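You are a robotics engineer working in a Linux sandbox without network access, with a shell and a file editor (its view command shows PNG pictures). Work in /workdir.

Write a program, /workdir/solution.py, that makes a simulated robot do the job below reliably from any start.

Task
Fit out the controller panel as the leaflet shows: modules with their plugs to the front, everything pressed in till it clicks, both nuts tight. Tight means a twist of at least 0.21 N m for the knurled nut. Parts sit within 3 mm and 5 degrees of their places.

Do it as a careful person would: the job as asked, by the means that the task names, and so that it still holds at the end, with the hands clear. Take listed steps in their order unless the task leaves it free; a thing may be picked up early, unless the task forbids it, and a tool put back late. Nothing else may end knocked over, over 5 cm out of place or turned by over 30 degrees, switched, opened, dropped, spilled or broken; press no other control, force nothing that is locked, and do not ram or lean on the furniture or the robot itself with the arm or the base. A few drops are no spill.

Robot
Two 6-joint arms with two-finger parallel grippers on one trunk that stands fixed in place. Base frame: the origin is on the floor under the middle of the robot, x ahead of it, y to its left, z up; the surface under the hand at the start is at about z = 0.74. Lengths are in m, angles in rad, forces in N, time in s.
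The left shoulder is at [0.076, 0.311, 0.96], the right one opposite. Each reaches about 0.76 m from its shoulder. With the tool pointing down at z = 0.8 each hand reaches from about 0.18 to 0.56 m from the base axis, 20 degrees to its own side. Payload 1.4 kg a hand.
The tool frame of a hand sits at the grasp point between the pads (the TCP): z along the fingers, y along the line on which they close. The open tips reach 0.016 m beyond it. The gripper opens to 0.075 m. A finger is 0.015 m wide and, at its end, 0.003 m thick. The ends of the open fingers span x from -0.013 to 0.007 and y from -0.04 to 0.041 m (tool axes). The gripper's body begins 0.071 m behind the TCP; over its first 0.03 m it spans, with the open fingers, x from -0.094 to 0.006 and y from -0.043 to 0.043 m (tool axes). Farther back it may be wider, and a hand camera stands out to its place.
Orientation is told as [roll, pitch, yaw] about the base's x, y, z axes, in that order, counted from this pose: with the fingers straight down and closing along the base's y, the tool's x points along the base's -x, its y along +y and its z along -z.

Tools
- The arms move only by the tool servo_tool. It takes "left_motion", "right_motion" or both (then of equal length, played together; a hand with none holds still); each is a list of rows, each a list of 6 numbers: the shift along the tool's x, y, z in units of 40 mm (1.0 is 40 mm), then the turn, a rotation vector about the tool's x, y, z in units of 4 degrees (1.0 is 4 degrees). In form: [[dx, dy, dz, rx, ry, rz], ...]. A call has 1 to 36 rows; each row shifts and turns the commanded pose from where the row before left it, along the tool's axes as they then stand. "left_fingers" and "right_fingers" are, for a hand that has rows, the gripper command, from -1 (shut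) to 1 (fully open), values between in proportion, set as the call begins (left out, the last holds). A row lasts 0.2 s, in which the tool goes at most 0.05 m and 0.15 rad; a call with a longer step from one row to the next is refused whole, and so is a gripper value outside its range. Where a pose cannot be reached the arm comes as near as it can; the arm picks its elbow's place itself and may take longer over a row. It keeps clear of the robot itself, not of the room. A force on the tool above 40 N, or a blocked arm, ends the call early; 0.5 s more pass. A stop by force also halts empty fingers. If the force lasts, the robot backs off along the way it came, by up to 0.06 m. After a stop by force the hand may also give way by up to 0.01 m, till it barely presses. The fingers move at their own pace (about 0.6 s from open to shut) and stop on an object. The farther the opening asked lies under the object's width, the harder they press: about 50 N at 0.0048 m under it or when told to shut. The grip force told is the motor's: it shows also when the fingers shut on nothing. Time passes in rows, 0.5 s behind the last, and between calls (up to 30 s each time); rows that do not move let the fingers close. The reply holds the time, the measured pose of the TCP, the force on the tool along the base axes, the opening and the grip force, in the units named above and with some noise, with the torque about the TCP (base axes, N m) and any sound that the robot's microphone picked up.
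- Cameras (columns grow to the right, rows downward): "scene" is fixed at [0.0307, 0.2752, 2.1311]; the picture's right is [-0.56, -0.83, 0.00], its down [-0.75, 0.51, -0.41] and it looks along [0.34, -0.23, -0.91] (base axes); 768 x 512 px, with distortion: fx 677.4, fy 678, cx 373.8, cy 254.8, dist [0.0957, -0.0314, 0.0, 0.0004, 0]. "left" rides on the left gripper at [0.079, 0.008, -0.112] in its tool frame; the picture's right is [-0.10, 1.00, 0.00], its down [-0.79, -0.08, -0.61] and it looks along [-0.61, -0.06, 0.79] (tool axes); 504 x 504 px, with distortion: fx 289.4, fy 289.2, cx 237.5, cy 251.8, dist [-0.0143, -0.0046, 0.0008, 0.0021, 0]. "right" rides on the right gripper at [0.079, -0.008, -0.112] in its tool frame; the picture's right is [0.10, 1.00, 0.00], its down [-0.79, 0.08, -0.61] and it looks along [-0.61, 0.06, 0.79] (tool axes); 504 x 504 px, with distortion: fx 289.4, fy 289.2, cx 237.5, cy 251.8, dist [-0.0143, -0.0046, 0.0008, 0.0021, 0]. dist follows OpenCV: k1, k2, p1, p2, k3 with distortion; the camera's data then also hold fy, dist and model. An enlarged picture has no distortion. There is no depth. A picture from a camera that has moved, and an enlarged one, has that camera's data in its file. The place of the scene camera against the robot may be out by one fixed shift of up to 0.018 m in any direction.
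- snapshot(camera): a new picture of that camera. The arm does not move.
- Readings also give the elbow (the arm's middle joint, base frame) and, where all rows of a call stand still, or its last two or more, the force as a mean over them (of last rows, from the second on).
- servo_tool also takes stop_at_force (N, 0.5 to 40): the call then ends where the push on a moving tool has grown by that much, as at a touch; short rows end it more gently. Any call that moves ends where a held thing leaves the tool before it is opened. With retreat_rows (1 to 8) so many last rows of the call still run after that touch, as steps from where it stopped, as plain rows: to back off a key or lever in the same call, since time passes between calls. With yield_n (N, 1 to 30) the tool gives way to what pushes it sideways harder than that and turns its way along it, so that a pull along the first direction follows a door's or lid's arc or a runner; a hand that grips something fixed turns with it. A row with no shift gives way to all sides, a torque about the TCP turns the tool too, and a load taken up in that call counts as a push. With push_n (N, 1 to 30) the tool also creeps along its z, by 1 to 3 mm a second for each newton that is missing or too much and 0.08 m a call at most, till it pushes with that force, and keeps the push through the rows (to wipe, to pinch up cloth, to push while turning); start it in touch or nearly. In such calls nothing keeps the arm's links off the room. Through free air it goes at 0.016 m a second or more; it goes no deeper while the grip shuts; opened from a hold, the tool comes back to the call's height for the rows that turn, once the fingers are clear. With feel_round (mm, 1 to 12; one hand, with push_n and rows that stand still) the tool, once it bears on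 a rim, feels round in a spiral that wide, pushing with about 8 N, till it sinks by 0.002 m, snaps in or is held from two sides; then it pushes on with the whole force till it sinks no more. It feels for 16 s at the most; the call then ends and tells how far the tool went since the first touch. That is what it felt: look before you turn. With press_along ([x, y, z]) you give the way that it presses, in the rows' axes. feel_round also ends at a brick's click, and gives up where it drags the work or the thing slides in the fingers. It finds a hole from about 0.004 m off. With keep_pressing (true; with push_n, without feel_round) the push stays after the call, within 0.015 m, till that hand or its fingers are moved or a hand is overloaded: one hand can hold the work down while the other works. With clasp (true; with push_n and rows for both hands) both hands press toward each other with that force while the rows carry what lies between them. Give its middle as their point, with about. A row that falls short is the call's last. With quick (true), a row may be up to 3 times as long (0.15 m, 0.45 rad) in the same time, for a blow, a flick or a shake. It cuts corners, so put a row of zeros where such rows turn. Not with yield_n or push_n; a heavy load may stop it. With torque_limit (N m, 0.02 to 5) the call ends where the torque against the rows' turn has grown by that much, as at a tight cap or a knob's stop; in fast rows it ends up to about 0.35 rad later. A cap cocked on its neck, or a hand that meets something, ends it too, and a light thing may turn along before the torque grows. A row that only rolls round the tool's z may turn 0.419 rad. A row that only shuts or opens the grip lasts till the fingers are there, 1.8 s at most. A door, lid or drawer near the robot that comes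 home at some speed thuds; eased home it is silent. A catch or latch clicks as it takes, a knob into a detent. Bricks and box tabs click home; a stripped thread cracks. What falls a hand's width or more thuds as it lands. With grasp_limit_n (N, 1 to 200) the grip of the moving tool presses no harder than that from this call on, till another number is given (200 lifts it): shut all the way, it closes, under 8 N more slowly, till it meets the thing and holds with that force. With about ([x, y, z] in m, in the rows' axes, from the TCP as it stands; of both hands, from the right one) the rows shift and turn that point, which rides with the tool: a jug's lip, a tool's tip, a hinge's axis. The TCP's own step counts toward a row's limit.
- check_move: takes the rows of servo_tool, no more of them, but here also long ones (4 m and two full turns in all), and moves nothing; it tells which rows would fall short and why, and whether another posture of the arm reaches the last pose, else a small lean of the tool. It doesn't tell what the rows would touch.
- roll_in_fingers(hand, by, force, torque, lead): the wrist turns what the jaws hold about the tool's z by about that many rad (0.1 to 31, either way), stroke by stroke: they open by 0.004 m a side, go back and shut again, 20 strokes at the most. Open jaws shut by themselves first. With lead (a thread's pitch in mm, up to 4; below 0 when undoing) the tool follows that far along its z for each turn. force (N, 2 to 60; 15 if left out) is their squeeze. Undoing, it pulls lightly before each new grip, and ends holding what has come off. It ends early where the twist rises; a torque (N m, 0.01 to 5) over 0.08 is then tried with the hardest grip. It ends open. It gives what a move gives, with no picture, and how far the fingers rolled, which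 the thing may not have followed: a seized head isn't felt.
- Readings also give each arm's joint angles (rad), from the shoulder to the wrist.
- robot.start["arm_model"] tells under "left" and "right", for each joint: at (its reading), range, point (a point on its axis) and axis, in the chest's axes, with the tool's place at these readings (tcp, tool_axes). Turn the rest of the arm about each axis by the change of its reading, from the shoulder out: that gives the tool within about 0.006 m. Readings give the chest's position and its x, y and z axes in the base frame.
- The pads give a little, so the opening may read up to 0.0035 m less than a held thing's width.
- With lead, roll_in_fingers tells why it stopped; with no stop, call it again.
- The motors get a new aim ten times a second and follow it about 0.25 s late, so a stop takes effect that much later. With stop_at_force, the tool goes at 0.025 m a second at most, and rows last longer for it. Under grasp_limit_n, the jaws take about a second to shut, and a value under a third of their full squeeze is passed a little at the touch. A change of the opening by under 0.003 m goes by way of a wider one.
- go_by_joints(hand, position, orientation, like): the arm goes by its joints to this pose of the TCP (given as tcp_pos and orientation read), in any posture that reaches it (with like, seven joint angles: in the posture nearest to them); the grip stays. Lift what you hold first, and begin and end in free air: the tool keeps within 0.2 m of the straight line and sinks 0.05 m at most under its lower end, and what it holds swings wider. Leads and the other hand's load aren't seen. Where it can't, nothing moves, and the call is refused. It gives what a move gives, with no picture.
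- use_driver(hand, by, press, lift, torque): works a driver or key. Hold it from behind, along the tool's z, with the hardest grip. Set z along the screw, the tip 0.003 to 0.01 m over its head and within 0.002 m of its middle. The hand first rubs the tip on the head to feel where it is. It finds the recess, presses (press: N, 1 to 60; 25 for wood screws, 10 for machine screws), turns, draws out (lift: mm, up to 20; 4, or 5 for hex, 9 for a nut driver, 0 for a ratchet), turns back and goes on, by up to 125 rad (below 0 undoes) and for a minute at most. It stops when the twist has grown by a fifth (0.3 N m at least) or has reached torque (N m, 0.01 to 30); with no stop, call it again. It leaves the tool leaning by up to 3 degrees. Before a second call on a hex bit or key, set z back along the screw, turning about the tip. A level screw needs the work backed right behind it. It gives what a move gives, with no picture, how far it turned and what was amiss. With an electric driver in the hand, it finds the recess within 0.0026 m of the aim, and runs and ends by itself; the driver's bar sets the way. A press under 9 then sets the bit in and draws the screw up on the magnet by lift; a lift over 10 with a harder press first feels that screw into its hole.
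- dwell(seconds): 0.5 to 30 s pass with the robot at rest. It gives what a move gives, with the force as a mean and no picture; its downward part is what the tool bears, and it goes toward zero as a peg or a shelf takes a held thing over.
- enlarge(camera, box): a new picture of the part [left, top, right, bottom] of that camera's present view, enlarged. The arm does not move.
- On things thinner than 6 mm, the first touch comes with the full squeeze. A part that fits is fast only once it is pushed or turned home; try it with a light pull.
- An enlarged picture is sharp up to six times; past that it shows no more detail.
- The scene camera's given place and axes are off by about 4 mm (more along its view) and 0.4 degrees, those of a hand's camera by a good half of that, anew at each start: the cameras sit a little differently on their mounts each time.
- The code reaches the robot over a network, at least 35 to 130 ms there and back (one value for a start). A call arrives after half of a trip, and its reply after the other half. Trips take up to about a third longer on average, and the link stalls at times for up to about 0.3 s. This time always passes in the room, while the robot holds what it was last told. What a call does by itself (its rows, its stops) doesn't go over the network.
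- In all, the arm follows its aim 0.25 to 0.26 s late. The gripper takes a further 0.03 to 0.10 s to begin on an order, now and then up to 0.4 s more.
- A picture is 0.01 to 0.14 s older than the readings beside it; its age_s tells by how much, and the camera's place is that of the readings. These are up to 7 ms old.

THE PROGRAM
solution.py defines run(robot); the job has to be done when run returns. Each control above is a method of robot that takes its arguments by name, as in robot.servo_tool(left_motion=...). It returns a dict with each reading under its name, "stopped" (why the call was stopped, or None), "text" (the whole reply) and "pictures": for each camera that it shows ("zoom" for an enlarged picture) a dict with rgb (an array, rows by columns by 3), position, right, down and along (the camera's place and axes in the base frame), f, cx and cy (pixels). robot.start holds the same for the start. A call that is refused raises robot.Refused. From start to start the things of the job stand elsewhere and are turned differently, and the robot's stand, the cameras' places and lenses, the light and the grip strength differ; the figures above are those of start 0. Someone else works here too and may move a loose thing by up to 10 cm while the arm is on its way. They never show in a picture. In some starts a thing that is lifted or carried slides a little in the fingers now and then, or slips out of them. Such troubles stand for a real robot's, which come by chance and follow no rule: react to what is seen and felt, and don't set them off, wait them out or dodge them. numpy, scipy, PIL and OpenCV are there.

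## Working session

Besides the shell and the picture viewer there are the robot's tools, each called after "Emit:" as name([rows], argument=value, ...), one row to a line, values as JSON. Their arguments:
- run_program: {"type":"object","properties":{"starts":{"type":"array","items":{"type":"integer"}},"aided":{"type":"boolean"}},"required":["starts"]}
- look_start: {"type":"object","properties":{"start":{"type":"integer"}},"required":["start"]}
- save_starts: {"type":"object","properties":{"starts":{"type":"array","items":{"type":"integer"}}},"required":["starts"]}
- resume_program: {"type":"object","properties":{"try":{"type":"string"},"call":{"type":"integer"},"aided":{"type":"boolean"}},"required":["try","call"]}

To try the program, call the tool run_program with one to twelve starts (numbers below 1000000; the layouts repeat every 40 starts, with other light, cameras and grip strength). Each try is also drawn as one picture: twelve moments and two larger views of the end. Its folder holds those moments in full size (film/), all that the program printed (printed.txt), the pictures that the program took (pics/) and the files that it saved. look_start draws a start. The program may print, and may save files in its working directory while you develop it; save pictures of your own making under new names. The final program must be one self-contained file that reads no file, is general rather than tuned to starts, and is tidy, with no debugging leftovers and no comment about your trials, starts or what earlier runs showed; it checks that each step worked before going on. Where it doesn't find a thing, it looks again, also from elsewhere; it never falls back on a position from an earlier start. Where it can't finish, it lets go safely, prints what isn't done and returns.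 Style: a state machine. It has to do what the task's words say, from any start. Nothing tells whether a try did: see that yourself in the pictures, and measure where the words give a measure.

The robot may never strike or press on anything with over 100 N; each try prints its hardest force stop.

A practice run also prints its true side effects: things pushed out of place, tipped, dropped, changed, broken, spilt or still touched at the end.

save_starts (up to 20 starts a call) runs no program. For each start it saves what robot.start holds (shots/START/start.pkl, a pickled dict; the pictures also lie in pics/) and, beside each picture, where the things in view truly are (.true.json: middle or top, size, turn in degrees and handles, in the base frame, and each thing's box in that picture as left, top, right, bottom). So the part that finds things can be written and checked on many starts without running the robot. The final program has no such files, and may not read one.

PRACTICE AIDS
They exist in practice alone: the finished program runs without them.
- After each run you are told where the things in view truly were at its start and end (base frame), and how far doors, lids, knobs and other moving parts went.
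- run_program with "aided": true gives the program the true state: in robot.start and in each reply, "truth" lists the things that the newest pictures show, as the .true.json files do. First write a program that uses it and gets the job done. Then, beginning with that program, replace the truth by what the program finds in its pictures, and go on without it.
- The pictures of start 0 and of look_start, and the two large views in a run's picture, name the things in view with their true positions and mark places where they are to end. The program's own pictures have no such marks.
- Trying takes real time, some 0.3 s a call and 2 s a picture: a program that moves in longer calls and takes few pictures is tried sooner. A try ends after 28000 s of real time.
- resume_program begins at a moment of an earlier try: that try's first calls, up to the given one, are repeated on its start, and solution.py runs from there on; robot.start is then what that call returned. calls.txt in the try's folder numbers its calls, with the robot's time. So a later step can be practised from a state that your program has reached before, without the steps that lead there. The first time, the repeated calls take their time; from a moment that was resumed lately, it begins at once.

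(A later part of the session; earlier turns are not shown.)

```bash
cd /workdir && cat src/d_arm.py src/e_hand.py
```

```text
# ---------------------------------------------------------------- the arms

JOINTS = [0, 1, 3, 4, 5, 6]
STIFFNESS = np.array([80.0, 80.0, 80.0, 10.0, 10.0, 10.0])
FULL_OPENING = 75.0


class Chain:
    """The kinematics of one arm, for one posture or for many at a time."""

    def __init__(self, model, chest):
        self.zero = np.array(model["at"])[JOINTS]
        self.low, self.high = np.array(model["range"])[JOINTS].T
        self.points = apply(chest, np.array(model["point"])[JOINTS])
        self.axes = unit(np.array(model["axis"])[JOINTS] @ chest[:3, :3].T)
        self.tool = chest @ frame(model["tcp"], Rotation.from_matrix(np.transpose(model["tool_axes"])).as_matrix())
        self.centre = self.points[5] + self.axes[5] * ((self.points[4] - self.points[5]) @ self.axes[5])
        self.straight = self.zero[2] - angle_about(self.axes[1], *np.diff(self.points[1:4], axis=0))
        self.twists = np.zeros((6, 4, 4))
        self.twists[:, :3, :3] = np.cross(np.eye(3), self.axes[:, None, :])
        self.twists[:, :3, 3] = np.cross(self.points, self.axes)

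    def forward(self, q):
        """The tool's pose, a point on each joint's axis, and these axes."""
        angles = (q - self.zero)[..., None, None]
        steps = np.eye(4) + np.sin(angles) * self.twists + (1 - np.cos(angles)) * (self.twists @ self.twists)
        T = np.broadcast_to(np.eye(4), steps.shape[:-3] + (4, 4))
        points, axes = [], []
        for i in range(6):
            points.append(T[..., :3, :3] @ self.points[i] + T[..., :3, 3])
            axes.append(T[..., :3, :3] @ self.axes[i])
            T = T @ steps[..., i, :, :]
        return T @ self.tool, np.stack(points, -2), np.stack(axes, -2)

    def pose(self, q):
        return self.forward(q)[0]

    def jacobian(self, q, point):
        _, points, axes = self.forward(q)
        return np.c_[np.cross(axes, point - points), axes].T

    def inverse(self, goals):
        """The postures with the elbow up that reach the goals, or that stretch toward them."""
        base, shoulder, elbow, wrist = self.points[:4]
        upright, across, _, _, hinge, spindle = self.axes
        moved = goals @ inv(self.tool)
        R = moved[..., :3, :3]
        centre = R @ self.centre + moved[..., :3, 3] - base
        swing = angle_about(upright, self.centre - base, centre)
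        pointing = turned_about(upright, -swing, R @ spindle)
        side = np.sign(np.cross(hinge, spindle) @ across)
        nod = side * (np.arcsin(np.clip(pointing @ across, -1, 1)) - np.arcsin(spindle @ across))
        pitch = angle_about(across, turned_about(hinge, nod, spindle), pointing)
        level = (turned_about(upright, swing, across)[..., None, :] @ R)[..., 0, :]
        roll = angle_about(spindle, level, turned_about(hinge, -nod, across))
        reach = (turned_about(upright, -swing, centre) + base - shoulder
                 - turned_about(across, pitch, self.centre - wrist))
        upper, lower = elbow - shoulder, wrist - elbow
        cosine = (((reach * reach).sum(-1) - upper @ upper - lower @ lower)
                  / (2 * np.linalg.norm(upper) * np.linalg.norm(lower)))
        fold = np.arccos(np.clip(cosine, -1, 1)) - angle_about(across, upper, lower)
        lift = angle_about(across, upper + turned_about(across, fold, lower), reach)
        middle = (self.low + self.high) / 2
        return middle + wrapped(self.zero + np.stack([swing, lift, fold, pitch - lift - fold, nod, roll], -1) - middle)

    def slack(self, q):
        """How far (rad) a posture is from the joints' ends and from a straight elbow."""
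        return np.minimum(np.minimum(q - self.low, self.high - q).min(-1), (q[..., 2] - self.straight - 0.2) / 2)

    def levers(self, q):
        """How hard the arm's weight bears on each joint, in rough measure."""
        _, points, axes = self.forward(q)
        masses = np.stack([points[..., 2, :], points[..., 3, :], self.pose(q)[..., :3, 3]], -2)
        weights = np.array([[0, 0, 0], [1, 1.6, 0.5], [0, 1.6, 0.5], [0, 0, 2], [0, 0, 2], [0, 0, 2]])
        arms = masses[..., None, :, :] - points[..., :, None, :]
        return (np.cross(axes[..., :, None, :], arms)[..., 2] * weights).sum(-1)


class Arm:
    """Drives one arm through its soft, sticky joints and tracks how far it truly lies from its readings."""

    def __init__(self, robot, side):
        self.robot, self.side = robot, side
        start = robot.start
        self.chain = Chain(start["arm_model"][side], frame(start["chest position"]))
        self.q = self.chain.zero
        self.sense = np.zeros(6)
        self.sounds = []
        self.take(start)
        self.aim = self.q.copy()
        self.adrift = False
        # For each joint: how far it rests from its aim, and how far it trails that aim when it moves.
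        self.lag = np.c_[np.zeros(6), [5, 14, 10, 9, 7, 6]] * 1e-3
        self.lag_doubt = np.array([np.diag([8e-3, 0.4 * width]) ** 2 for width in self.lag[:, 1]])
        # The errors of the readings: each joint's offset, play and sag, then a shift of the whole arm.
        self.errors = np.zeros(21)
        self.doubt = np.diag(np.r_[[20, 25, 25, 50, 50, 50], [4, 1.5, 1.5, 2, 3, 3], [0, 15, 15, 30, 20, 0],
                                   [12, 12, 4]] * 1e-3) ** 2

    def take(self, reply):
        """Notes the readings of a reply."""
        self.reply = reply
        self.sounds.append(str(reply.get("heard")))
        turned = Rotation.from_euler("xyz", self.reading("orientation")).as_matrix()
        q = self.chain.inverse(frame(self.reading("tcp_pos"), turned @ TOOL_DOWN))
        self.sense = np.clip(self.sense + (q - self.q) / 2.5e-3, -1, 1)
        self.q = q

    def reading(self, name):
        return np.array(self.reply[f"{self.side}_{name}"], float)

    def heard(self, sound):
        return any(sound in sounds for sounds in self.sounds)

    @property
    def opening(self):
        return float(self.reading("opening")) / MM

    def offsets(self, q, sense):
        offset, play, sag = self.errors[:18].reshape(3, 6)
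        return offset + play * sense + sag * self.chain.levers(q)

    def pose_at(self, q, sense):
        return frame(self.errors[18:]) @ self.chain.pose(q + self.offsets(q, sense))

    @property
    def pose(self):
        """Where the tool truly is."""
        return self.pose_at(self.q, self.sense)

    def solve(self, goals, sense=0.0):
        """The readings at which the tool would truly be at the goals, or as near as the joints allow."""
        true = self.chain.inverse(frame(-self.errors[18:]) @ goals)
        true[..., 2] = np.maximum(true[..., 2], self.chain.straight + 0.15)
        q = true - self.offsets(true - self.offsets(true, sense), sense)
        return np.clip(q, self.chain.low + 0.02, self.chain.high - 0.02)

    def slack(self, goals):
        """How easily the tool gets to the goals; below 0 where it doesn't."""
        return self.chain.slack(self.chain.inverse(frame(-self.errors[18:]) @ goals))

    def sensitivity(self, point):
        """How the errors move what the hand carries at this point."""
        jacobian = self.chain.jacobian(self.q + self.offsets(self.q, self.sense), point - self.errors[18:])
        return np.hstack([jacobian, jacobian * self.sense, jacobian * self.chain.levers(self.q), np.eye(6, 3)])

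    def doubt_at(self, point):
        slopes = self.sensitivity(point)
        return slopes @ self.doubt @ slopes.T

    def correct(self, thing, fit, point):
        """Shares the gap between where a thing was expected and where it was seen between arm and thing."""
        seen = inv(self.pose) @ fit.pose
        own = apply(inv(thing.pose), point)
        slopes = self.sensitivity(point)
        before = slopes @ self.doubt @ slopes.T + thing.doubt
        gain = self.doubt @ slopes.T @ np.linalg.inv(before)
        left = thing.doubt @ np.linalg.inv(before)
        miss = np.r_[apply(fit.pose, own) - point, gap(thing.pose, fit.pose)[3:]]
        thing.pose = nudged(thing.pose, left @ miss, point) if thing.loose else thing.pose
        for _ in range(3):
            now = self.pose @ seen
            self.errors -= gain @ np.r_[apply(now, own) - apply(thing.pose, own), gap(thing.pose, now)[3:]]
        self.doubt = self.doubt - gain @ (before - fit.doubt) @ gain.T
        if thing.loose:
            thing.pose = self.pose @ seen
            thing.doubt = thing.doubt - left @ (before - fit.doubt) @ left.T

    def bend(self, q, force, point, torque=(0, 0, 0)):
        """How far the aim must lie beyond a posture for the tool to push with this force at a point."""
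        return self.chain.jacobian(q, point).T @ np.r_[force, torque] / STIFFNESS

    def leeway(self, q, aim):
        """How many times the way from a posture to an aim the arm bears without counting as blocked."""
        step = gap(self.chain.pose(q), self.chain.pose(aim))
        return 1 / max(np.linalg.norm(step[:3]) / 0.117, np.linalg.norm(step[3:]) / (18.6 * DEG), 1e-3)

    def hardest(self, q, point):
        """The hardest push down that the arm gives at a point."""
        return 14 * min(self.leeway(q, q + self.bend(q, -15 * UP, point)), 1.4)

    def aims_for(self, postures):
        """Aims that lead the joints through the postures, each ahead by its joint's friction."""
        rest, width = self.lag.T
        lead = np.clip((self.aim - self.q - rest) / width, -1, 1)
        aims, last = [], self.q
        for q in postures:
            lead = np.clip(lead + (q - last) / 3e-3, -1, 1)
            aims.append(q + rest + width * lead)
            last = q
        return np.array(aims)

    def send(self, aims, opening=None, still=0, **options):
        """Plays the aims, one a row, in as few calls as may be."""
        rows, at = [], self.chain.pose(self.aim)
        for goal in self.chain.pose(np.reshape(aims, (-1, 6))):
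            step = gap(at, goal)
            pieces = 1 + int(max(np.linalg.norm(step[:3]) / 0.048, np.linalg.norm(step[3:]) / 0.145))
            for piece in [between(at, goal, (i + 1) / pieces) for i in range(pieces)]:
                local = inv(at) @ piece
                rows.append(np.r_[local[:3, 3] / 0.04, turn_of(local[:3, :3]) / (4 * DEG)].tolist())
                at = piece
        rows += [[0.0] * 6] * still
        if opening is not None:
            options[f"{self.side}_fingers"] = float(np.clip(2 * opening / FULL_OPENING - 1, -1, 1))
        before = self.q
        for first in range(0, len(rows), 36):
            self.take(self.robot.servo_tool(**{f"{self.side}_motion": rows[first:first + 36]}, **options))
            if self.reply["stopped"]:
                break
        self.aim = self.q.copy() if self.reply["stopped"] else np.reshape(aims, (-1, 6))[-1]
        self.adrift |= bool(self.reply["stopped"])
        travel = np.abs(self.q - before).sum()
        self.doubt[:6, :6] += np.diag([1, 1, 1, 2, 2, 2]) ** 2 * (0.6e-3 ** 2 + 2e-3 ** 2 * travel)
        self.doubt[18:, 18:] += np.eye(3) * (0.1e-3 ** 2 + 0.6e-3 ** 2 * travel)
        self.lag_doubt[:, 0, 0] += 0.5e-3 ** 2 + 4e-3 ** 2 * travel

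    def glide(self, poses, speed=1.0, opening=None, still=0):
        """Moves through free air along the poses, easing in and out, and learns how the joints trail."""
        poses = [self.pose] + list(poses)
        fine = [self.pose]
        for a, b in zip(poses, poses[1:]):
            step = gap(a, b)
            pieces = 1 + int(max(np.linalg.norm(step[:3]) / 0.02, np.linalg.norm(step[3:]) / 0.1))
            fine += [between(a, b, (i + 1) / pieces) for i in range(pieces)]
        path = self.solve(np.array(fine), self.sense)
        heading = np.clip(self.sense + (path[-1] - path[max(-3, -len(path))]) / 2.5e-3, -1, 1)
        path += np.linspace(0, 1, len(path))[:, None] * (self.offsets(self.q, self.sense) - self.offsets(self.q, heading))
        steps = np.array([gap(a, b) for a, b in zip(fine, fine[1:])])
        effort = np.maximum(np.linalg.norm(steps[:, :3], axis=1) / 0.04, np.linalg.norm(steps[:, 3:], axis=1) / 0.12)
        marks = np.r_[0, np.cumsum(effort + 1e-9)]
        count = int(np.ceil(marks[-1] / speed + 2 * min(1.0, 4 * marks[-1]) + 0.5))
        pace = np.minimum(np.minimum(np.arange(count) + 0.7, count - 0.6 - np.arange(count)), 2.0)
        at = np.cumsum(pace) / pace.sum() * marks[-1]
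        postures = np.transpose([np.interp(at, marks, joint) for joint in path.T])
        tail = postures[-1] - np.vstack([self.q, postures])[max(-4, -count - 1)]
        self.send(self.aims_for(postures), opening, still)
        if not self.adrift:
            self.learn_lag(tail)
        elif not self.reply["stopped"]:
            self.anchor()

    def anchor(self):
        """A stop leaves the robot's aim a little off the readings: sets it to a known one again."""
        pose = self.chain.pose(self.aim)
        orientation = Rotation.from_matrix(pose[:3, :3] @ TOOL_DOWN).as_euler("xyz")
        with contextlib.suppress(self.robot.Refused):
            self.take(self.robot.go_by_joints(hand=self.side, position=pose[:3, 3].tolist(),
                                              orientation=orientation.tolist(), like=np.insert(self.aim, 2, 0).tolist()))
            self.adrift = bool(self.reply["stopped"])

    def learn_lag(self, tail):
        for joint in np.flatnonzero(np.abs(tail) > 6e-3):
            row = np.array([1.0, np.sign(tail[joint])])
            doubt = self.lag_doubt[joint]
            gain = doubt @ row / (row @ doubt @ row + 2.5e-3 ** 2)
            self.lag[joint] += gain * np.clip(self.aim[joint] - self.q[joint] - row @ self.lag[joint], -0.02, 0.02)
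            self.lag[joint, 1] = max(self.lag[joint, 1], 2e-3)
            self.lag_doubt[joint] = doubt - np.outer(gain, row @ doubt)


# ---------------------------------------------------------------- the hands

CLEAR_Z = TABLE_Z + 0.105
SEEN = 0.55


class Trouble(Exception):
    """A move was cut short, or the load was lost."""


class Hand(Arm):
    """An arm with its gripper and its camera, among the things on the table."""

    def __init__(self, robot, side, things):
        super().__init__(robot, side)
        self.things = things
        self.way = 1 if side == "left" else -1
        self.lens = Picture(robot.start["pictures"][side])
        self.mount = inv(self.chain.pose(self.q)) @ self.lens.pose
        self.load = self.hold = None
        self.parked = False

    # ------------------------------------------------------------ seeing

    def picture(self, points=None, margin=22):
        """A picture from the hand's camera: the whole view, or enlarged around the points."""
        if points is None:
            return Picture(self.robot.snapshot(camera=self.side)["pictures"][self.side], self.pose @ self.mount)
        self.lens.pose = self.pose @ self.mount
        pixels = self.lens.project(points)
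        low, high = pixels.min(0) - margin, pixels.max(0) + margin
        side = np.clip((high - low).max(), 110, self.lens.size.min())
        corner = np.clip((low + high - side) / 2, 0, self.lens.size - side)
        reply = self.robot.enlarge(camera=self.side, box=[int(v) for v in np.r_[corner, corner + side]])
        return Picture(reply["pictures"]["zoom"], self.pose @ self.mount, np.sqrt(self.lens.size.min() / side))

    def close_up(self, part, *poses):
        return self.picture(np.vstack([apply(pose, part.shape.corners) for pose in poses]), 40)

    def calibrate(self):
        """Finds how the camera truly sits on the hand from its view of the fingers."""
        doubt = doubt_of(2.5, 0.25)
        for opening in (FULL_OPENING, 30):
            self.grip(opening)
            edges = finger_edges(self.opening * MM)
            picture = self.picture(apply(self.pose, edges.table[:, :3]), 10)
            picture.pose = self.mount
            fit = find_pose([picture], edges, np.eye(4), doubt, picture.eye, good=1)
            if fit.score > SEEN:
                self.mount, doubt = inv(fit.pose) @ self.mount, fit.doubt + doubt_of(0.2, 0.02)

    def in_front(self, thing):
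        """What may hide a part of the thing from the camera."""
        pose = self.pose
        others = [(gripper_shape(round(self.opening), False), pose, 0.6 * MM)]
        for other in self.things:
            if other is self.load and other is not thing:
                others.append((other.shape, pose @ self.hold, 0.8 * MM))
            elif other is not thing and other.pose is not None:
                others.append((other.shape, other.pose, min(3 * MM, np.sqrt(other.doubt[0, 0])) - 0.2 * MM))
        return others

    def find(self, thing, picture, guess, doubt, point):
        picture.pose = self.pose @ self.mount
        return find_pose([picture], thing.shape, guess, doubt, point, self.in_front(thing))

    def sight(self, thing, picture, point=None):
        """Looks for a thing near its known pose and learns from it where the thing and the hand are."""
        point = thing.pose[:3, 3] if point is None else point
        doubt = self.doubt_at(point) + thing.doubt
        fit = self.find(thing, picture, thing.pose, doubt, point)
        if fit.score < SEEN and not thing.loose:
            fit = self.find(thing, picture, thing.pose, 6 * doubt, point)
        if fit.score < SEEN:
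            return False
        miss = np.r_[apply(fit.pose @ inv(thing.pose), point) - point, gap(thing.pose, fit.pose)[3:]]
        surprise = miss @ np.linalg.solve(doubt + fit.doubt, miss) / 25
        if surprise > 1 and thing.loose:
            thing.doubt = thing.doubt + np.outer(miss, miss)
        elif surprise > 1:
            self.doubt[:6, :6] += np.diag([2e-3, 3e-3, 3e-3, 9e-3, 6e-3, 6e-3]) ** 2 * min(surprise, 6)
        self.correct(thing, fit, point)
        return True

    def sight_load(self, picture, slide, twist):
        """Finds how the load lies in the fingers, where it may have slid by so many mm and degrees.
        Where the opening is no wider than the load, its sides lie flat on the pads."""
        body = self.load.shape.solids[0][2]
        axis = self.hold[:3, np.abs(self.hold[1, :3]).argmax()]
        flat = nudged(self.hold, np.r_[0, 0, 0, turn_between(axis * np.sign(axis[1]), np.eye(3)[1])], np.zeros(3))
        sides = apply(flat, body)[:, 1]
        pose = self.pose
        if self.opening < np.ptp(sides) / MM + 0.3:
            hold, doubt = frame((0, -sides.mean(), 0)) @ flat, doubt_of((slide, 0.6, slide), (0.7, twist, 0.7), pose[:3, :3])
        else:
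            hold, doubt = self.hold, doubt_of((slide, 1.5, slide), 2 * twist, pose[:3, :3])
        fit = self.find(self.load, picture, pose @ hold, doubt, pose[:3, 3])
        if fit.score > SEEN:
            self.hold = inv(pose) @ fit.pose
        return fit.score > SEEN

    def load_in_place(self):
        """Where the load is against the panel, from one close picture; None if the picture doesn't show it."""
        part, panel = self.load, self.load.panel
        picture = self.close_up(part, self.pose @ self.hold, part.goal)
        fit = self.find(panel, picture, panel.pose, doubt_of(2, 0.6), part.goal[:3, 3])
        if fit.score > SEEN and (self.sight_load(picture, 1, 1) or self.sight_load(picture, 5, 8)):
            return panel.pose @ inv(fit.pose) @ self.pose @ self.hold
        return None

    # ------------------------------------------------------------ moving

    def send(self, aims, opening=None, still=0, **options):
        self.parked = False
        super().send(aims, opening, still, **options)
        stop = self.reply["stopped"] or ""
        if self.load and ("left the tool" in stop or self.opening < 4):
            self.load = None
            raise Trouble("the part slipped out of the fingers")
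        if stop:
            raise Trouble(stop)

    def grip(self, opening, **options):
        self.send(self.aim, opening, still=1, **options)

    def lift(self, height, speed=0.4):
        self.glide([raised(self.pose, height * MM)], speed)

    def aloft(self, pose):
        """The pose, raised as far as needed for the gripper and its load to pass over all parts."""
        lowest = apply(pose, gripper_shape(round(self.opening)).corners)[:, 2].min()
        if self.load:
            lowest = min(lowest, apply(pose @ self.hold, self.load.shape.corners)[:, 2].min())
        return raised(pose, max(0.0, CLEAR_Z - lowest))

    def travel(self, goal, opening=None, still=2):
        """Goes up, across and down to the goal."""
        first, last = self.aloft(self.pose), self.aloft(goal)
        ends = self.solve(np.array([first, last]))
        across = [self.aloft(self.pose_at(q, self.sense)) for q in np.linspace(*ends, 7)[1:-1]]
        self.glide([first] + across + [last, goal], opening=opening, still=still)

    def park(self):
        if not self.parked:
            self.travel(frame((0.2, 0.42 * self.way, 0.9)) @ leaning(0.9 * self.way, -10 * DEG), still=0)
            self.parked = True

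    def look_at(self, point):
        """Goes to where the camera looks down on a point of the table; gives its picture."""
        outward = point[:2] - self.chain.points[0, :2]
        poses = np.array([frame((*(point[:2] - back * unit(outward)), height))
                          @ leaning(np.arctan2(outward[1], outward[0]), np.arctan2(back + 0.05, 0.33) - 32 * DEG)
                          for back, height in ((0.04, 0.92), (0.12, 0.92), (0.2, 0.91), (0.28, 0.9), (0.36, 0.89))])
        self.travel(poses[np.argmax(np.minimum(self.slack(poses), 0.15))], FULL_OPENING, still=3)
        return self.picture()

    def relax(self):
        """Takes the push off, so that nothing jumps when the fingers open."""
        rest = self.q + self.lag[:, 0]
        self.send([(self.aim + rest) / 2, rest])

    def release(self, margin):
        self.load = None
        self.grip(self.opening + margin)


class Descent:
    """A short way straight down onto a pose of the tool. It is run again and again in the same manner,
    so that the joints' friction errs alike each time and the miss that was seen can be taken out."""

    SPOTS = np.mgrid[-16:17, -16:17].transpose(1, 2, 0) * 0.25 * MM

    def __init__(self, hand, goal, point):
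        self.hand, self.point = hand, point
        self.path = hand.solve(np.array([raised(goal, height * MM) for height in (14, 10, 6, 2, -2)]))
        self.jacobian = hand.chain.jacobian(self.path[-1], point)
        travel = self.path[-1] - self.path[0]
        leftward = self.jacobian[:2].T @ [np.sin(self.path[-1, 0]), np.cos(self.path[-1, 0])]
        way = np.sign(np.where(np.abs(travel) > 6e-3, travel, leftward + travel))
        rest, width = hand.lag.T
        self.lead = rest + width * way
        self.swing = way * (2 * width + np.where(np.abs(travel) > 6e-3, 0, 8e-3))
        self.runs = 0
        # For each spot near the goal, the odds that the hole is truly there; and the spot to try next.
        self.odds = np.exp(-(self.SPOTS ** 2 / (1.3 * MM, 0.9 * MM) / (2.6 * MM, 1.8 * MM)).sum(-1))
        self.spot = np.zeros(2)

    def pushing(self, force, torque=(0, 0, 0), step=(0, 0, 0)):
        """The aim at which the tool, moved on by a step, pushes with this force."""
        return (self.path[-1] + self.lead + np.linalg.solve(self.jacobian, np.r_[step, 0, 0, 0])
                + self.hand.bend(self.path[-1], force, self.point, torque))

    @property
    def hardest(self):
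        return self.hand.hardest(self.path[-1], self.point)

    def run(self, force=3.0):
        hand, top = self.hand, self.path[0] + self.lead
        rising = [hand.q + hand.lag[:, 0], (hand.q + self.path[0]) / 2 + self.lead - 0.7 * self.swing]
        hand.send(rising[self.runs == 0:] + [top - self.swing, top - self.swing, top - self.swing / 3]
                  + list(self.path + self.lead) + [self.pushing(-share * force * UP) for share in (0.5, 1)])
        self.runs += 1

    def take_out(self, miss):
        """Notes that the part didn't go in at this miss, and aims the next run at the likeliest spot."""
        self.odds *= 1 - 0.9 * np.exp(-(np.linalg.norm(self.SPOTS - miss[:2], axis=-1) / MM) ** 4)
        self.spot = self.SPOTS.reshape(-1, 2)[ndimage.gaussian_filter(self.odds, 2.5).argmax()]
        error = np.r_[miss[:2] - self.spot, 0, miss[3:]]
        self.lead = self.lead - np.linalg.solve(self.jacobian, error) * (0.9 if self.runs < 2 else 0.7)

    def press(self, force, step, steer=(0, 0), wiggle=0.0, twist=0.0):
        """Pushes down with a growing force while the tool moves on by a step.
        It steers and wiggles sideways by so many newtons, and twists to and fro by so many newton metres."""
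        hand, aims = self.hand, []
        for i, share in enumerate(np.linspace(0, 1, 14 if wiggle else 6)):
            grown = min(1.0, share * (3 if wiggle else 1.2))
            sway = wiggle * (share < 1) * np.array([np.sin(1.25 * i), 0.7 * np.sin(0.75 * i)])
            aim = self.pushing((*(np.multiply(steer, 1 - share) + sway), -4 - (force - 4) * grown),
                               UP * twist * np.sin(0.9 * i) * (share < 1), np.multiply(step, min(1.0, 2 * grown)))
            aims.append(hand.q + (aim - hand.q) * min(1.0, hand.leeway(hand.q, aim)))
        hand.send(aims)


class Strokes:
    """Turns a nut by swinging the leaning gripper clockwise about its stud, over the widest free arc."""

    OPENING = 48
    TORQUE = 0.6

    def __init__(self, hands, nut, terrain):
        self.axis = nut.goal[:3, 3]
        arcs = []
        for hand, lean in itertools.product(hands, range(15, 46, 5)):
            tool = leaning(0, lean * DEG)
            x, _, z = apply(tool, PAD).T
            grip = shift(-x[np.abs(z - z.min() - 7) < 5].mean(), 0, 3.5 - z.min()) @ tool
            poses = np.array([nut.goal @ yawed(heading * DEG) @ grip for heading in np.arange(120, -121, -7.5)])
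            free = np.isfinite(strain(hand, poses, self.OPENING, terrain)) & (hand.slack(raised(poses, 9 * MM)) > 0.14)
            runs = ndimage.label(free)[0]
            arc = poses[free & (runs == np.bincount(runs[free], minlength=1).argmax())]
            spare = max(0, len(arc) - 21) // 2
            arcs.append((len(arc) - 2 * spare - lean / 4, hand, arc[spare:len(arc) - spare]))
        _, self.hand, self.arc = max(arcs, key=lambda entry: entry[0])
        self.lead = np.zeros(6)

    def start(self, height):
        return raised(self.arc[0], height * MM)

    def line_up(self, height):
        """Brings the open fingers to the start of the arc, unless they are there."""
        if np.linalg.norm(gap(self.hand.pose, self.start(height))[:3]) > 4.5 * MM:
            self.hand.glide([self.start(height)], 0.2)

    def turn(self, height):
        """One stroke on the nut at so many mm over its seat, with a grip that slips once the nut is down."""
        hand = self.hand
        postures = hand.solve(raised(self.arc[1:], height * MM))
        aims = hand.aims_for(postures) + [hand.bend(q, -1.5 * UP, self.axis) for q in postures]
        hand.send([hand.aim, *aims], 0, grasp_limit_n=12)

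    def go_back(self, height):
        """Opens the fingers and swings them back to the start of the arc."""
        hand = self.hand
        done = 1 + int(np.argmin([np.linalg.norm(gap(pose, hand.pose)[3:]) for pose in self.arc]))
        back = [*raised(self.arc[:done][::-1], (height + 3) * MM), self.start(height + 1.5), self.start(height)]
        postures = hand.solve(np.array(back))
        aims = hand.aims_for(postures) + np.linspace(0, 1, len(back))[:, None] * self.lead
        hand.send([hand.aim, *aims], self.OPENING, grasp_limit_n=200)
        self.lead = np.clip(self.lead + 0.6 * np.clip(postures[-1] - hand.q, -0.01, 0.01), -0.02, 0.02)

    def tighten(self):
        """Twists the nut with a firm grip and a set torque; tells whether it has come to stand against that."""
        hand = self.hand
        hand.send(hand.aim, 0, still=3)
        if hand.opening < 22:
            return False
        first, standing = hand.pose, 0
        while standing < 2 and gap(first, hand.pose)[5] > -45 * DEG:
            rest, width = hand.lag.T
            rates = np.linalg.solve(hand.chain.jacobian(hand.q, self.axis), np.r_[0, 0, 0, -UP])
            twist = hand.bend(hand.q, (0, 0, 0), self.axis, -self.TORQUE * UP)
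            before = hand.pose
            hand.send([hand.q + rest + width * np.clip(rates / 0.15, -1, 1) + twist] * 2)
            standing = standing + 1 if gap(before, hand.pose)[5] > -1.0 * DEG else 0
        hand.relax()
        return standing == 2 and hand.opening > 22
```

```bash
cd /workdir && sed -n 130,200p src/h_job.py; cat src/g_plan.py
```

```text
            if not seen:
                return self.survey
        return self.tour

    def find(self):
        """Looks for all waiting parts anew with the scene camera."""
        self.search_for(list(self.waiting), self.scene_view(), doubt_of((3, 3, 0.3), (0.3, 0.3, 2)), self.ghosts)
        return self.tour

    def tour(self):
        """Goes over the table with the hands' cameras for as long as a part is missing."""
        spots = [(0.52, 0.32), (0.68, 0.3), (0.55, 0.03), (0.36, 0.12), (0.36, 0.42)]
        aside = turned_about(UP, 2.4 * self.tries["tour"], np.array([0.03, 0, 0]))[:2]
        for (x, y), hand in itertools.product(spots, self.hands):
            if all(part.pose is not None for part in self.waiting):
                break
            self.search_by_hand(hand, (x, y * hand.way) + aside)
        return self.choose

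    def look_around(self):
        """The part isn't where it was known to be: looks for it around there."""
        part = self.part
        ghost = Thing("ghost", part.shape, True).lies(part.pose)
        part.pose = None
        self.search_by_hand(self.hand, ghost.pose[:2, 3])
        if part.pose is not None:
            return self.choose
        self.ghosts = self.ghosts[-3:] + [ghost]
        return self.find

    # ------------------------------------------------------------ choosing

    def choose(self):
        """Takes up the next part in the leaflet's order; of two like parts, the one that is easier to get."""
        if not self.waiting:
            return self.finish
        self.part = part = self.waiting[0]
        twin = next((other for other in self.waiting[1:] if other.name == part.name and other.pose is not None), None)
        if twin is not None:
            efforts = []
            for _ in range(2):
                efforts.append(self.effort(part))
                self.swap(part, twin)
            if efforts[1] < efforts[0] or part.pose is None:
                self.swap(part, twin)
        return self.find if part.pose is None else self.way_home() or self.plan

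    def effort(self, part):
        if part.pose is not None and np.linalg.norm(part.pose[:2, 3] - part.goal[:2, 3]) < 10 * MM:
            return 0.0
        move = None if part.pose is None else self.plan_for(part).next_move()
        return np.inf if move is None else move.cost

    def way_home(self):
        """The state that brings the part home if it already stands in its place."""
        if self.part.started and self.tries["press"] < 6:
            return self.reach_nut if self.part.kind is NUT else self.press
        return None

    @staticmethod
    def swap(part, twin):
        part.pose, part.doubt, twin.pose, twin.doubt = twin.pose, twin.doubt, part.pose, part.doubt

    def plan_for(self, part, things=None):
        return Planner(self.hands, part, self.things if things is None else things)

    def plan(self):
        """Finds a move for the part or, where loose parts are in the way, for one of these."""
        self.planner = self.plan_for(self.part)
        if self.part is self.waiting[0]:
            self.move = self.planner.next_move()


# ---------------------------------------------------------------- planning a move

class Terrain:
    """The heights of the things on the table, each grown by a few margins."""

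    MARGINS = (0, 2, 5, 12)

    def __init__(self, things):
        heights = np.zeros((np.ptp(WORK_AREA, axis=0) / MM).astype(int), np.uint8)
        solids = [apply(thing.pose, solid[2]) for thing in things if thing.pose is not None
                  for solid in thing.shape.solids]
        for points in sorted(solids, key=lambda points: points[:, 2].max()):
            hull = cv2.convexHull(np.round((points[:, :2] - WORK_AREA[0])[:, ::-1] / MM * 8).astype(np.int32))
            cv2.fillConvexPoly(heights, hull, round((points[:, 2].max() - TABLE_Z) / MM), cv2.LINE_8, 3)
        heights = cv2.erode(heights, np.ones((2, 2)))
        discs = [cv2.getStructuringElement(cv2.MORPH_ELLIPSE, (2 * m + 1, 2 * m + 1)) for m in self.MARGINS]
        self.heights = [cv2.dilate(heights, disc) for disc in discs]

    def crowding(self, poses, points):
        """For each pose, into how many of the margins the points reach."""
        counts = [np.zeros(0, int)]
        last = np.array(self.heights[0].shape) - 1
        for first in range(0, len(poses), 300):
            some = poses[first:first + 300, :3]
            places = np.float32((some[..., :3] @ points.T + some[..., 3:] - np.r_[WORK_AREA[0], TABLE_Z][:, None]) / MM)
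            pose, point = np.nonzero(places[:, 2] < self.heights[0].max() + 6)
            x, y, z = places[pose, :, point].T
            cells = (x + 1).astype(int).clip(0, last[0]), (y + 1).astype(int).clip(0, last[1])
            counts.append(sum(np.bincount(pose[z < heights[cells] + np.where(heights[cells] > 0, margin / 3, 0) - 0.3],
                                          minlength=len(some)) > 0
                              for margin, heights in zip(self.MARGINS, self.heights)))
        return np.concatenate(counts)


class Grips:
    """Ways to grip a part: the tool's poses in the part's frame before and after the fingers shut."""

    def __init__(self, rows):
        self.rows = rows
        self.entry, self.held = (np.reshape([row[i] for row in rows], (-1, 4, 4)) for i in (0, 1))
        self.span, self.width, self.cost = (np.array([row[i] for row in rows], float) for i in (2, 3, 4))

    def only(self, indices):
        return Grips([self.rows[i] for i in indices])


@functools.lru_cache(maxsize=None)
def grips_of(kind, up, fine=True):
    """The grips on a part that lies with this axis upward; the coarse ones are enough for looking ahead."""
    body = kind.make(PAINT["grey"]).solids[0][2]
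    level = np.roll(up, 1)
    rows = []
    for heading in np.arange(0, 360, 90 if kind is not NUT else 15 if fine else 360) * DEG:
        forward = turned_about(np.array(up), heading, level)
        box = frame(body.mean(0), np.c_[forward, np.cross(up, forward), up])
        length, width, height = np.ptp(apply(inv(box), body), axis=0) / MM
        depths = [depth for depth in kind.depths if depth < height + 6] or [height - 1]
        if width > 60:
            continue
        for lean in range(-60, 71, 5 if fine else 15):
            tool = leaning(0, lean * DEG)
            x, _, z = apply(tool, PAD).T
            for depth in depths if fine else depths[::2]:
                lift = height / 2 - depth - z.min()
                touching = np.abs(z + lift) < height / 2
                for ahead in np.array([0, -0.15, -0.3, 0.15] if fine and kind is not NUT else [0]) * length:
                    forth = ahead - x[touching].mean()
                    area = (touching & (np.abs(x + forth) < length / 2)).sum() * 1.5 ** 2
                    cost = ((max(depths) - depth) / 6 + abs(ahead) / 10 + abs(lean - 20) / 40 + max(0, 140 - area) / 60)
                    for skew in kind.skews if fine else [0]:
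                        span = min(width / np.cos(skew * DEG) + 1.7 * depth * abs(np.tan(skew * DEG)), 62)
                        entry, held = (box @ shift(ahead) @ yawed(angle) @ shift(forth - ahead, 0, lift) @ tool
                                       for angle in (skew * DEG, 0))
                        rows.append((entry, held, round(span), round(width), cost + abs(skew) / 12, (heading, lean)))
    return Grips(rows)


class Move:
    """One hand takes a part with a grip and brings it to a target, which is its seat or a stand on the table."""

    def __init__(self, hand, grip, target, cost):
        self.hand, self.target, self.cost = hand, target, cost
        self.entry, self.held, self.span, self.width = grip[:4]


def strain(hand, poses, openings, terrain):
    """How awkward each tool pose is; endless where it is out of reach or the gripper would hit something."""
    openings = np.broadcast_to(openings, poses.shape[:-2])
    slack = np.minimum(hand.slack(poses), hand.slack(raised(poses, 40 * MM)) + 0.03)
    cost = np.where(slack > 0.05, 8 * np.maximum(0.25 - slack, 0), np.inf)
    for opening in np.unique(openings[np.isfinite(cost)]):
        shape = gripper_shape(round(opening))
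        these = np.isfinite(cost) & (openings == opening)
        cost[these] += np.where((poses[these][:, 2, :3] @ shape.corners.T).min(1) + poses[these][:, 2, 3]
                                < TABLE_Z, np.inf, 0)
        these &= np.isfinite(cost)
        cost[these] += np.array([0, 0.2, 0.8, 2, np.inf])[terrain.crowding(poses[these], shape.skin)]
    return cost


def seats_of(part):
    """The poses in which the hand may leave a part at its place, with what each costs."""
    if part.kind is NUT:
        return np.array([part.goal @ shift(z=NUT.catch) @ yawed(yaw * DEG) for yaw in range(0, 360, 15)]), np.zeros(24)
    seats = [(np.eye(4), 0)]
    if part.kind is MODULE:
        seats += [(shift(z=6) @ frame(R=turn([roll * DEG, 0, 0])), 1.5) for roll in (-4.5, 4.5)]
    else:
        seats += [(shift(z=8), 0.3)] if part.kind is BAR else [(shift(z=2.5), 1.5)]
        seats += [(seat @ yawed(np.pi), cost) for seat, cost in seats]
    return np.array([part.goal @ seat for seat, _ in seats]), np.array([cost for _, cost in seats])


def seating_cost(hand, part, held, widths, terrain):
    """For each seat and each grip, how awkward it is to leave the part there. A nut's top has to be in view."""
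    seats, costs = seats_of(part)
    poses = seats[:, None] @ held
    unseen = (part.kind is NUT) & (poses[..., 2, 2] > -np.cos(42 * DEG))
    return seats, np.where(unseen, np.inf, strain(hand, poses, widths + 2, terrain) + costs[:, None])


def stands_for(part, terrain, any_way):
    """Poses on the free table near the robot in which a part can be put down."""
    turns = [(0, 0, 0)] if part.kind is not FUSE else []
    if any_way and part.kind.foot:
        turns += [(90, 0, 0), (-90, 0, 0), (0, 90, 0), (0, -90, 0)]
    stands = [frame((x, y, TABLE_Z - (part.shape.corners @ R.T)[:, 2].min()), turn(UP * yaw * DEG) @ R)
              for R in (turn(np.array(rotvec) * DEG) for rotvec in turns)
              for x in (0.36, 0.43) for y in np.linspace(-0.24, 0.24, 5)
              for yaw in range(0, 360, 30)]
    stands = np.reshape(stands, (-1, 4, 4))
    footprint = part.shape.skin[::4]
    return stands[terrain.crowding(stands + np.outer(np.r_[UP, 0], (0, 0, 0, 0.2 * MM)), footprint) == 0]


class Planner:
    """Finds the next move that brings a part nearer to its seat, among the other things as they lie."""

    def __init__(self, hands, part, things):
        self.hands, self.part = hands, part
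        self.terrain = Terrain([thing for thing in things if thing is not part])
        self.known_stands = {}

    def takes(self, hand, grips):
        return grips.cost + strain(hand, self.part.footing @ grips.entry, grips.span + 8, self.terrain)

    def to_seat(self):
        """The best move straight to the seat, if there is one."""
        moves = []
        for hand in self.hands:
            grips = grips_of(self.part.kind, upward_axis(self.part.pose))
            seats, _ = seats_of(self.part)
            grips = grips.only(np.flatnonzero((hand.slack(seats[:, None] @ grips.held) > 0.05).any(0)))
            taking = self.takes(hand, grips)
            grips, taking = grips.only(np.flatnonzero(np.isfinite(taking))), taking[np.isfinite(taking)]
            seats, seating = seating_cost(hand, self.part, grips.held, grips.width, self.terrain)
            moves.append(self.cheapest(hand, grips, seats, taking + seating))
        return min(filter(None, moves), key=lambda move: move.cost, default=None)

    @staticmethod
    def cheapest(hand, grips, targets, costs):
        if not np.isfinite(costs).any():
            return None
        target, grip = np.unravel_index(costs.argmin(), costs.shape)
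        return Move(hand, grips.rows[grip], targets[target], costs.min())

    def stands(self, any_way):
        """The stands, and for each what the way on from there to the seat costs."""
        if any_way in self.known_stands:
            return self.known_stands[any_way]
        stands = stands_for(self.part, self.terrain, any_way)
        grips = Grips([row for up in {upward_axis(stand) for stand in stands}
                       for row in grips_of(self.part.kind, up, False).rows])
        onward = np.full(len(stands), np.inf)
        links = [(grips.cost + strain(hand, stands[:, None] @ grips.held, grips.span + 8, self.terrain),
                  seating_cost(hand, self.part, grips.held, grips.width, self.terrain)[1].min(0))
                 for hand in self.hands]
        for _ in range(3):
            for handling, seating in links:
                rest = np.minimum(seating, 5 + (handling + onward[:, None]).min(0, initial=np.inf))
                onward = np.minimum(onward, (handling + rest).min(1, initial=np.inf))
        self.known_stands[any_way] = stands, onward
        return stands, onward

    def to_stand(self, any_way):
        """The best move to a stand from which the part can go on, if there is one."""
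        stands, onward = self.stands(any_way)
        stands, onward = stands[np.isfinite(onward)], onward[np.isfinite(onward)]
        moves = []
        for hand in self.hands:
            grips = grips_of(self.part.kind, upward_axis(self.part.pose))
            taking = self.takes(hand, grips)
            best = {grips.rows[i][5]: i for i in np.argsort(-taking) if np.isfinite(taking[i])}
            grips, taking = grips.only(best.values()), taking[list(best.values())]
            leaving = strain(hand, stands[:, None] @ grips.held, grips.span + 8, self.terrain)
            moves.append(self.cheapest(hand, grips, stands, 4 + taking + leaving + 0.7 * onward[:, None]))
        return min(filter(None, moves), key=lambda move: move.cost, default=None)

    def next_move(self):
        return self.to_seat() or self.to_stand(False) or self.to_stand(True)

    @staticmethod
    def present_grip(hand):
        held, width = inv(hand.hold), round(hand.opening + 1)
        return Grips([(held, held, width, width, 0.0)])

    def load_to_seat(self, hand):
        """The best move to the seat for the part as it lies in the fingers, if there is one."""
        grips = self.present_grip(hand)
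        seats, costs = seating_cost(hand, self.part, grips.held, grips.width, self.terrain)
        return self.cheapest(hand, grips, seats, costs)

    def load_to_stand(self, hand):
        """The best move to a stand for the part as it lies in the fingers, if there is one."""
        grips = self.present_grip(hand)
        for any_way, limit in ((False, np.inf), (True, np.inf), (True, 50)):
            stands, onward = self.stands(any_way)
            leaving = strain(hand, stands[:, None] @ grips.held, grips.width + 8, self.terrain)
            move = self.cheapest(hand, grips, stands, leaving + np.minimum(onward, limit)[:, None])
            if move is not None:
                return move
        return None
```

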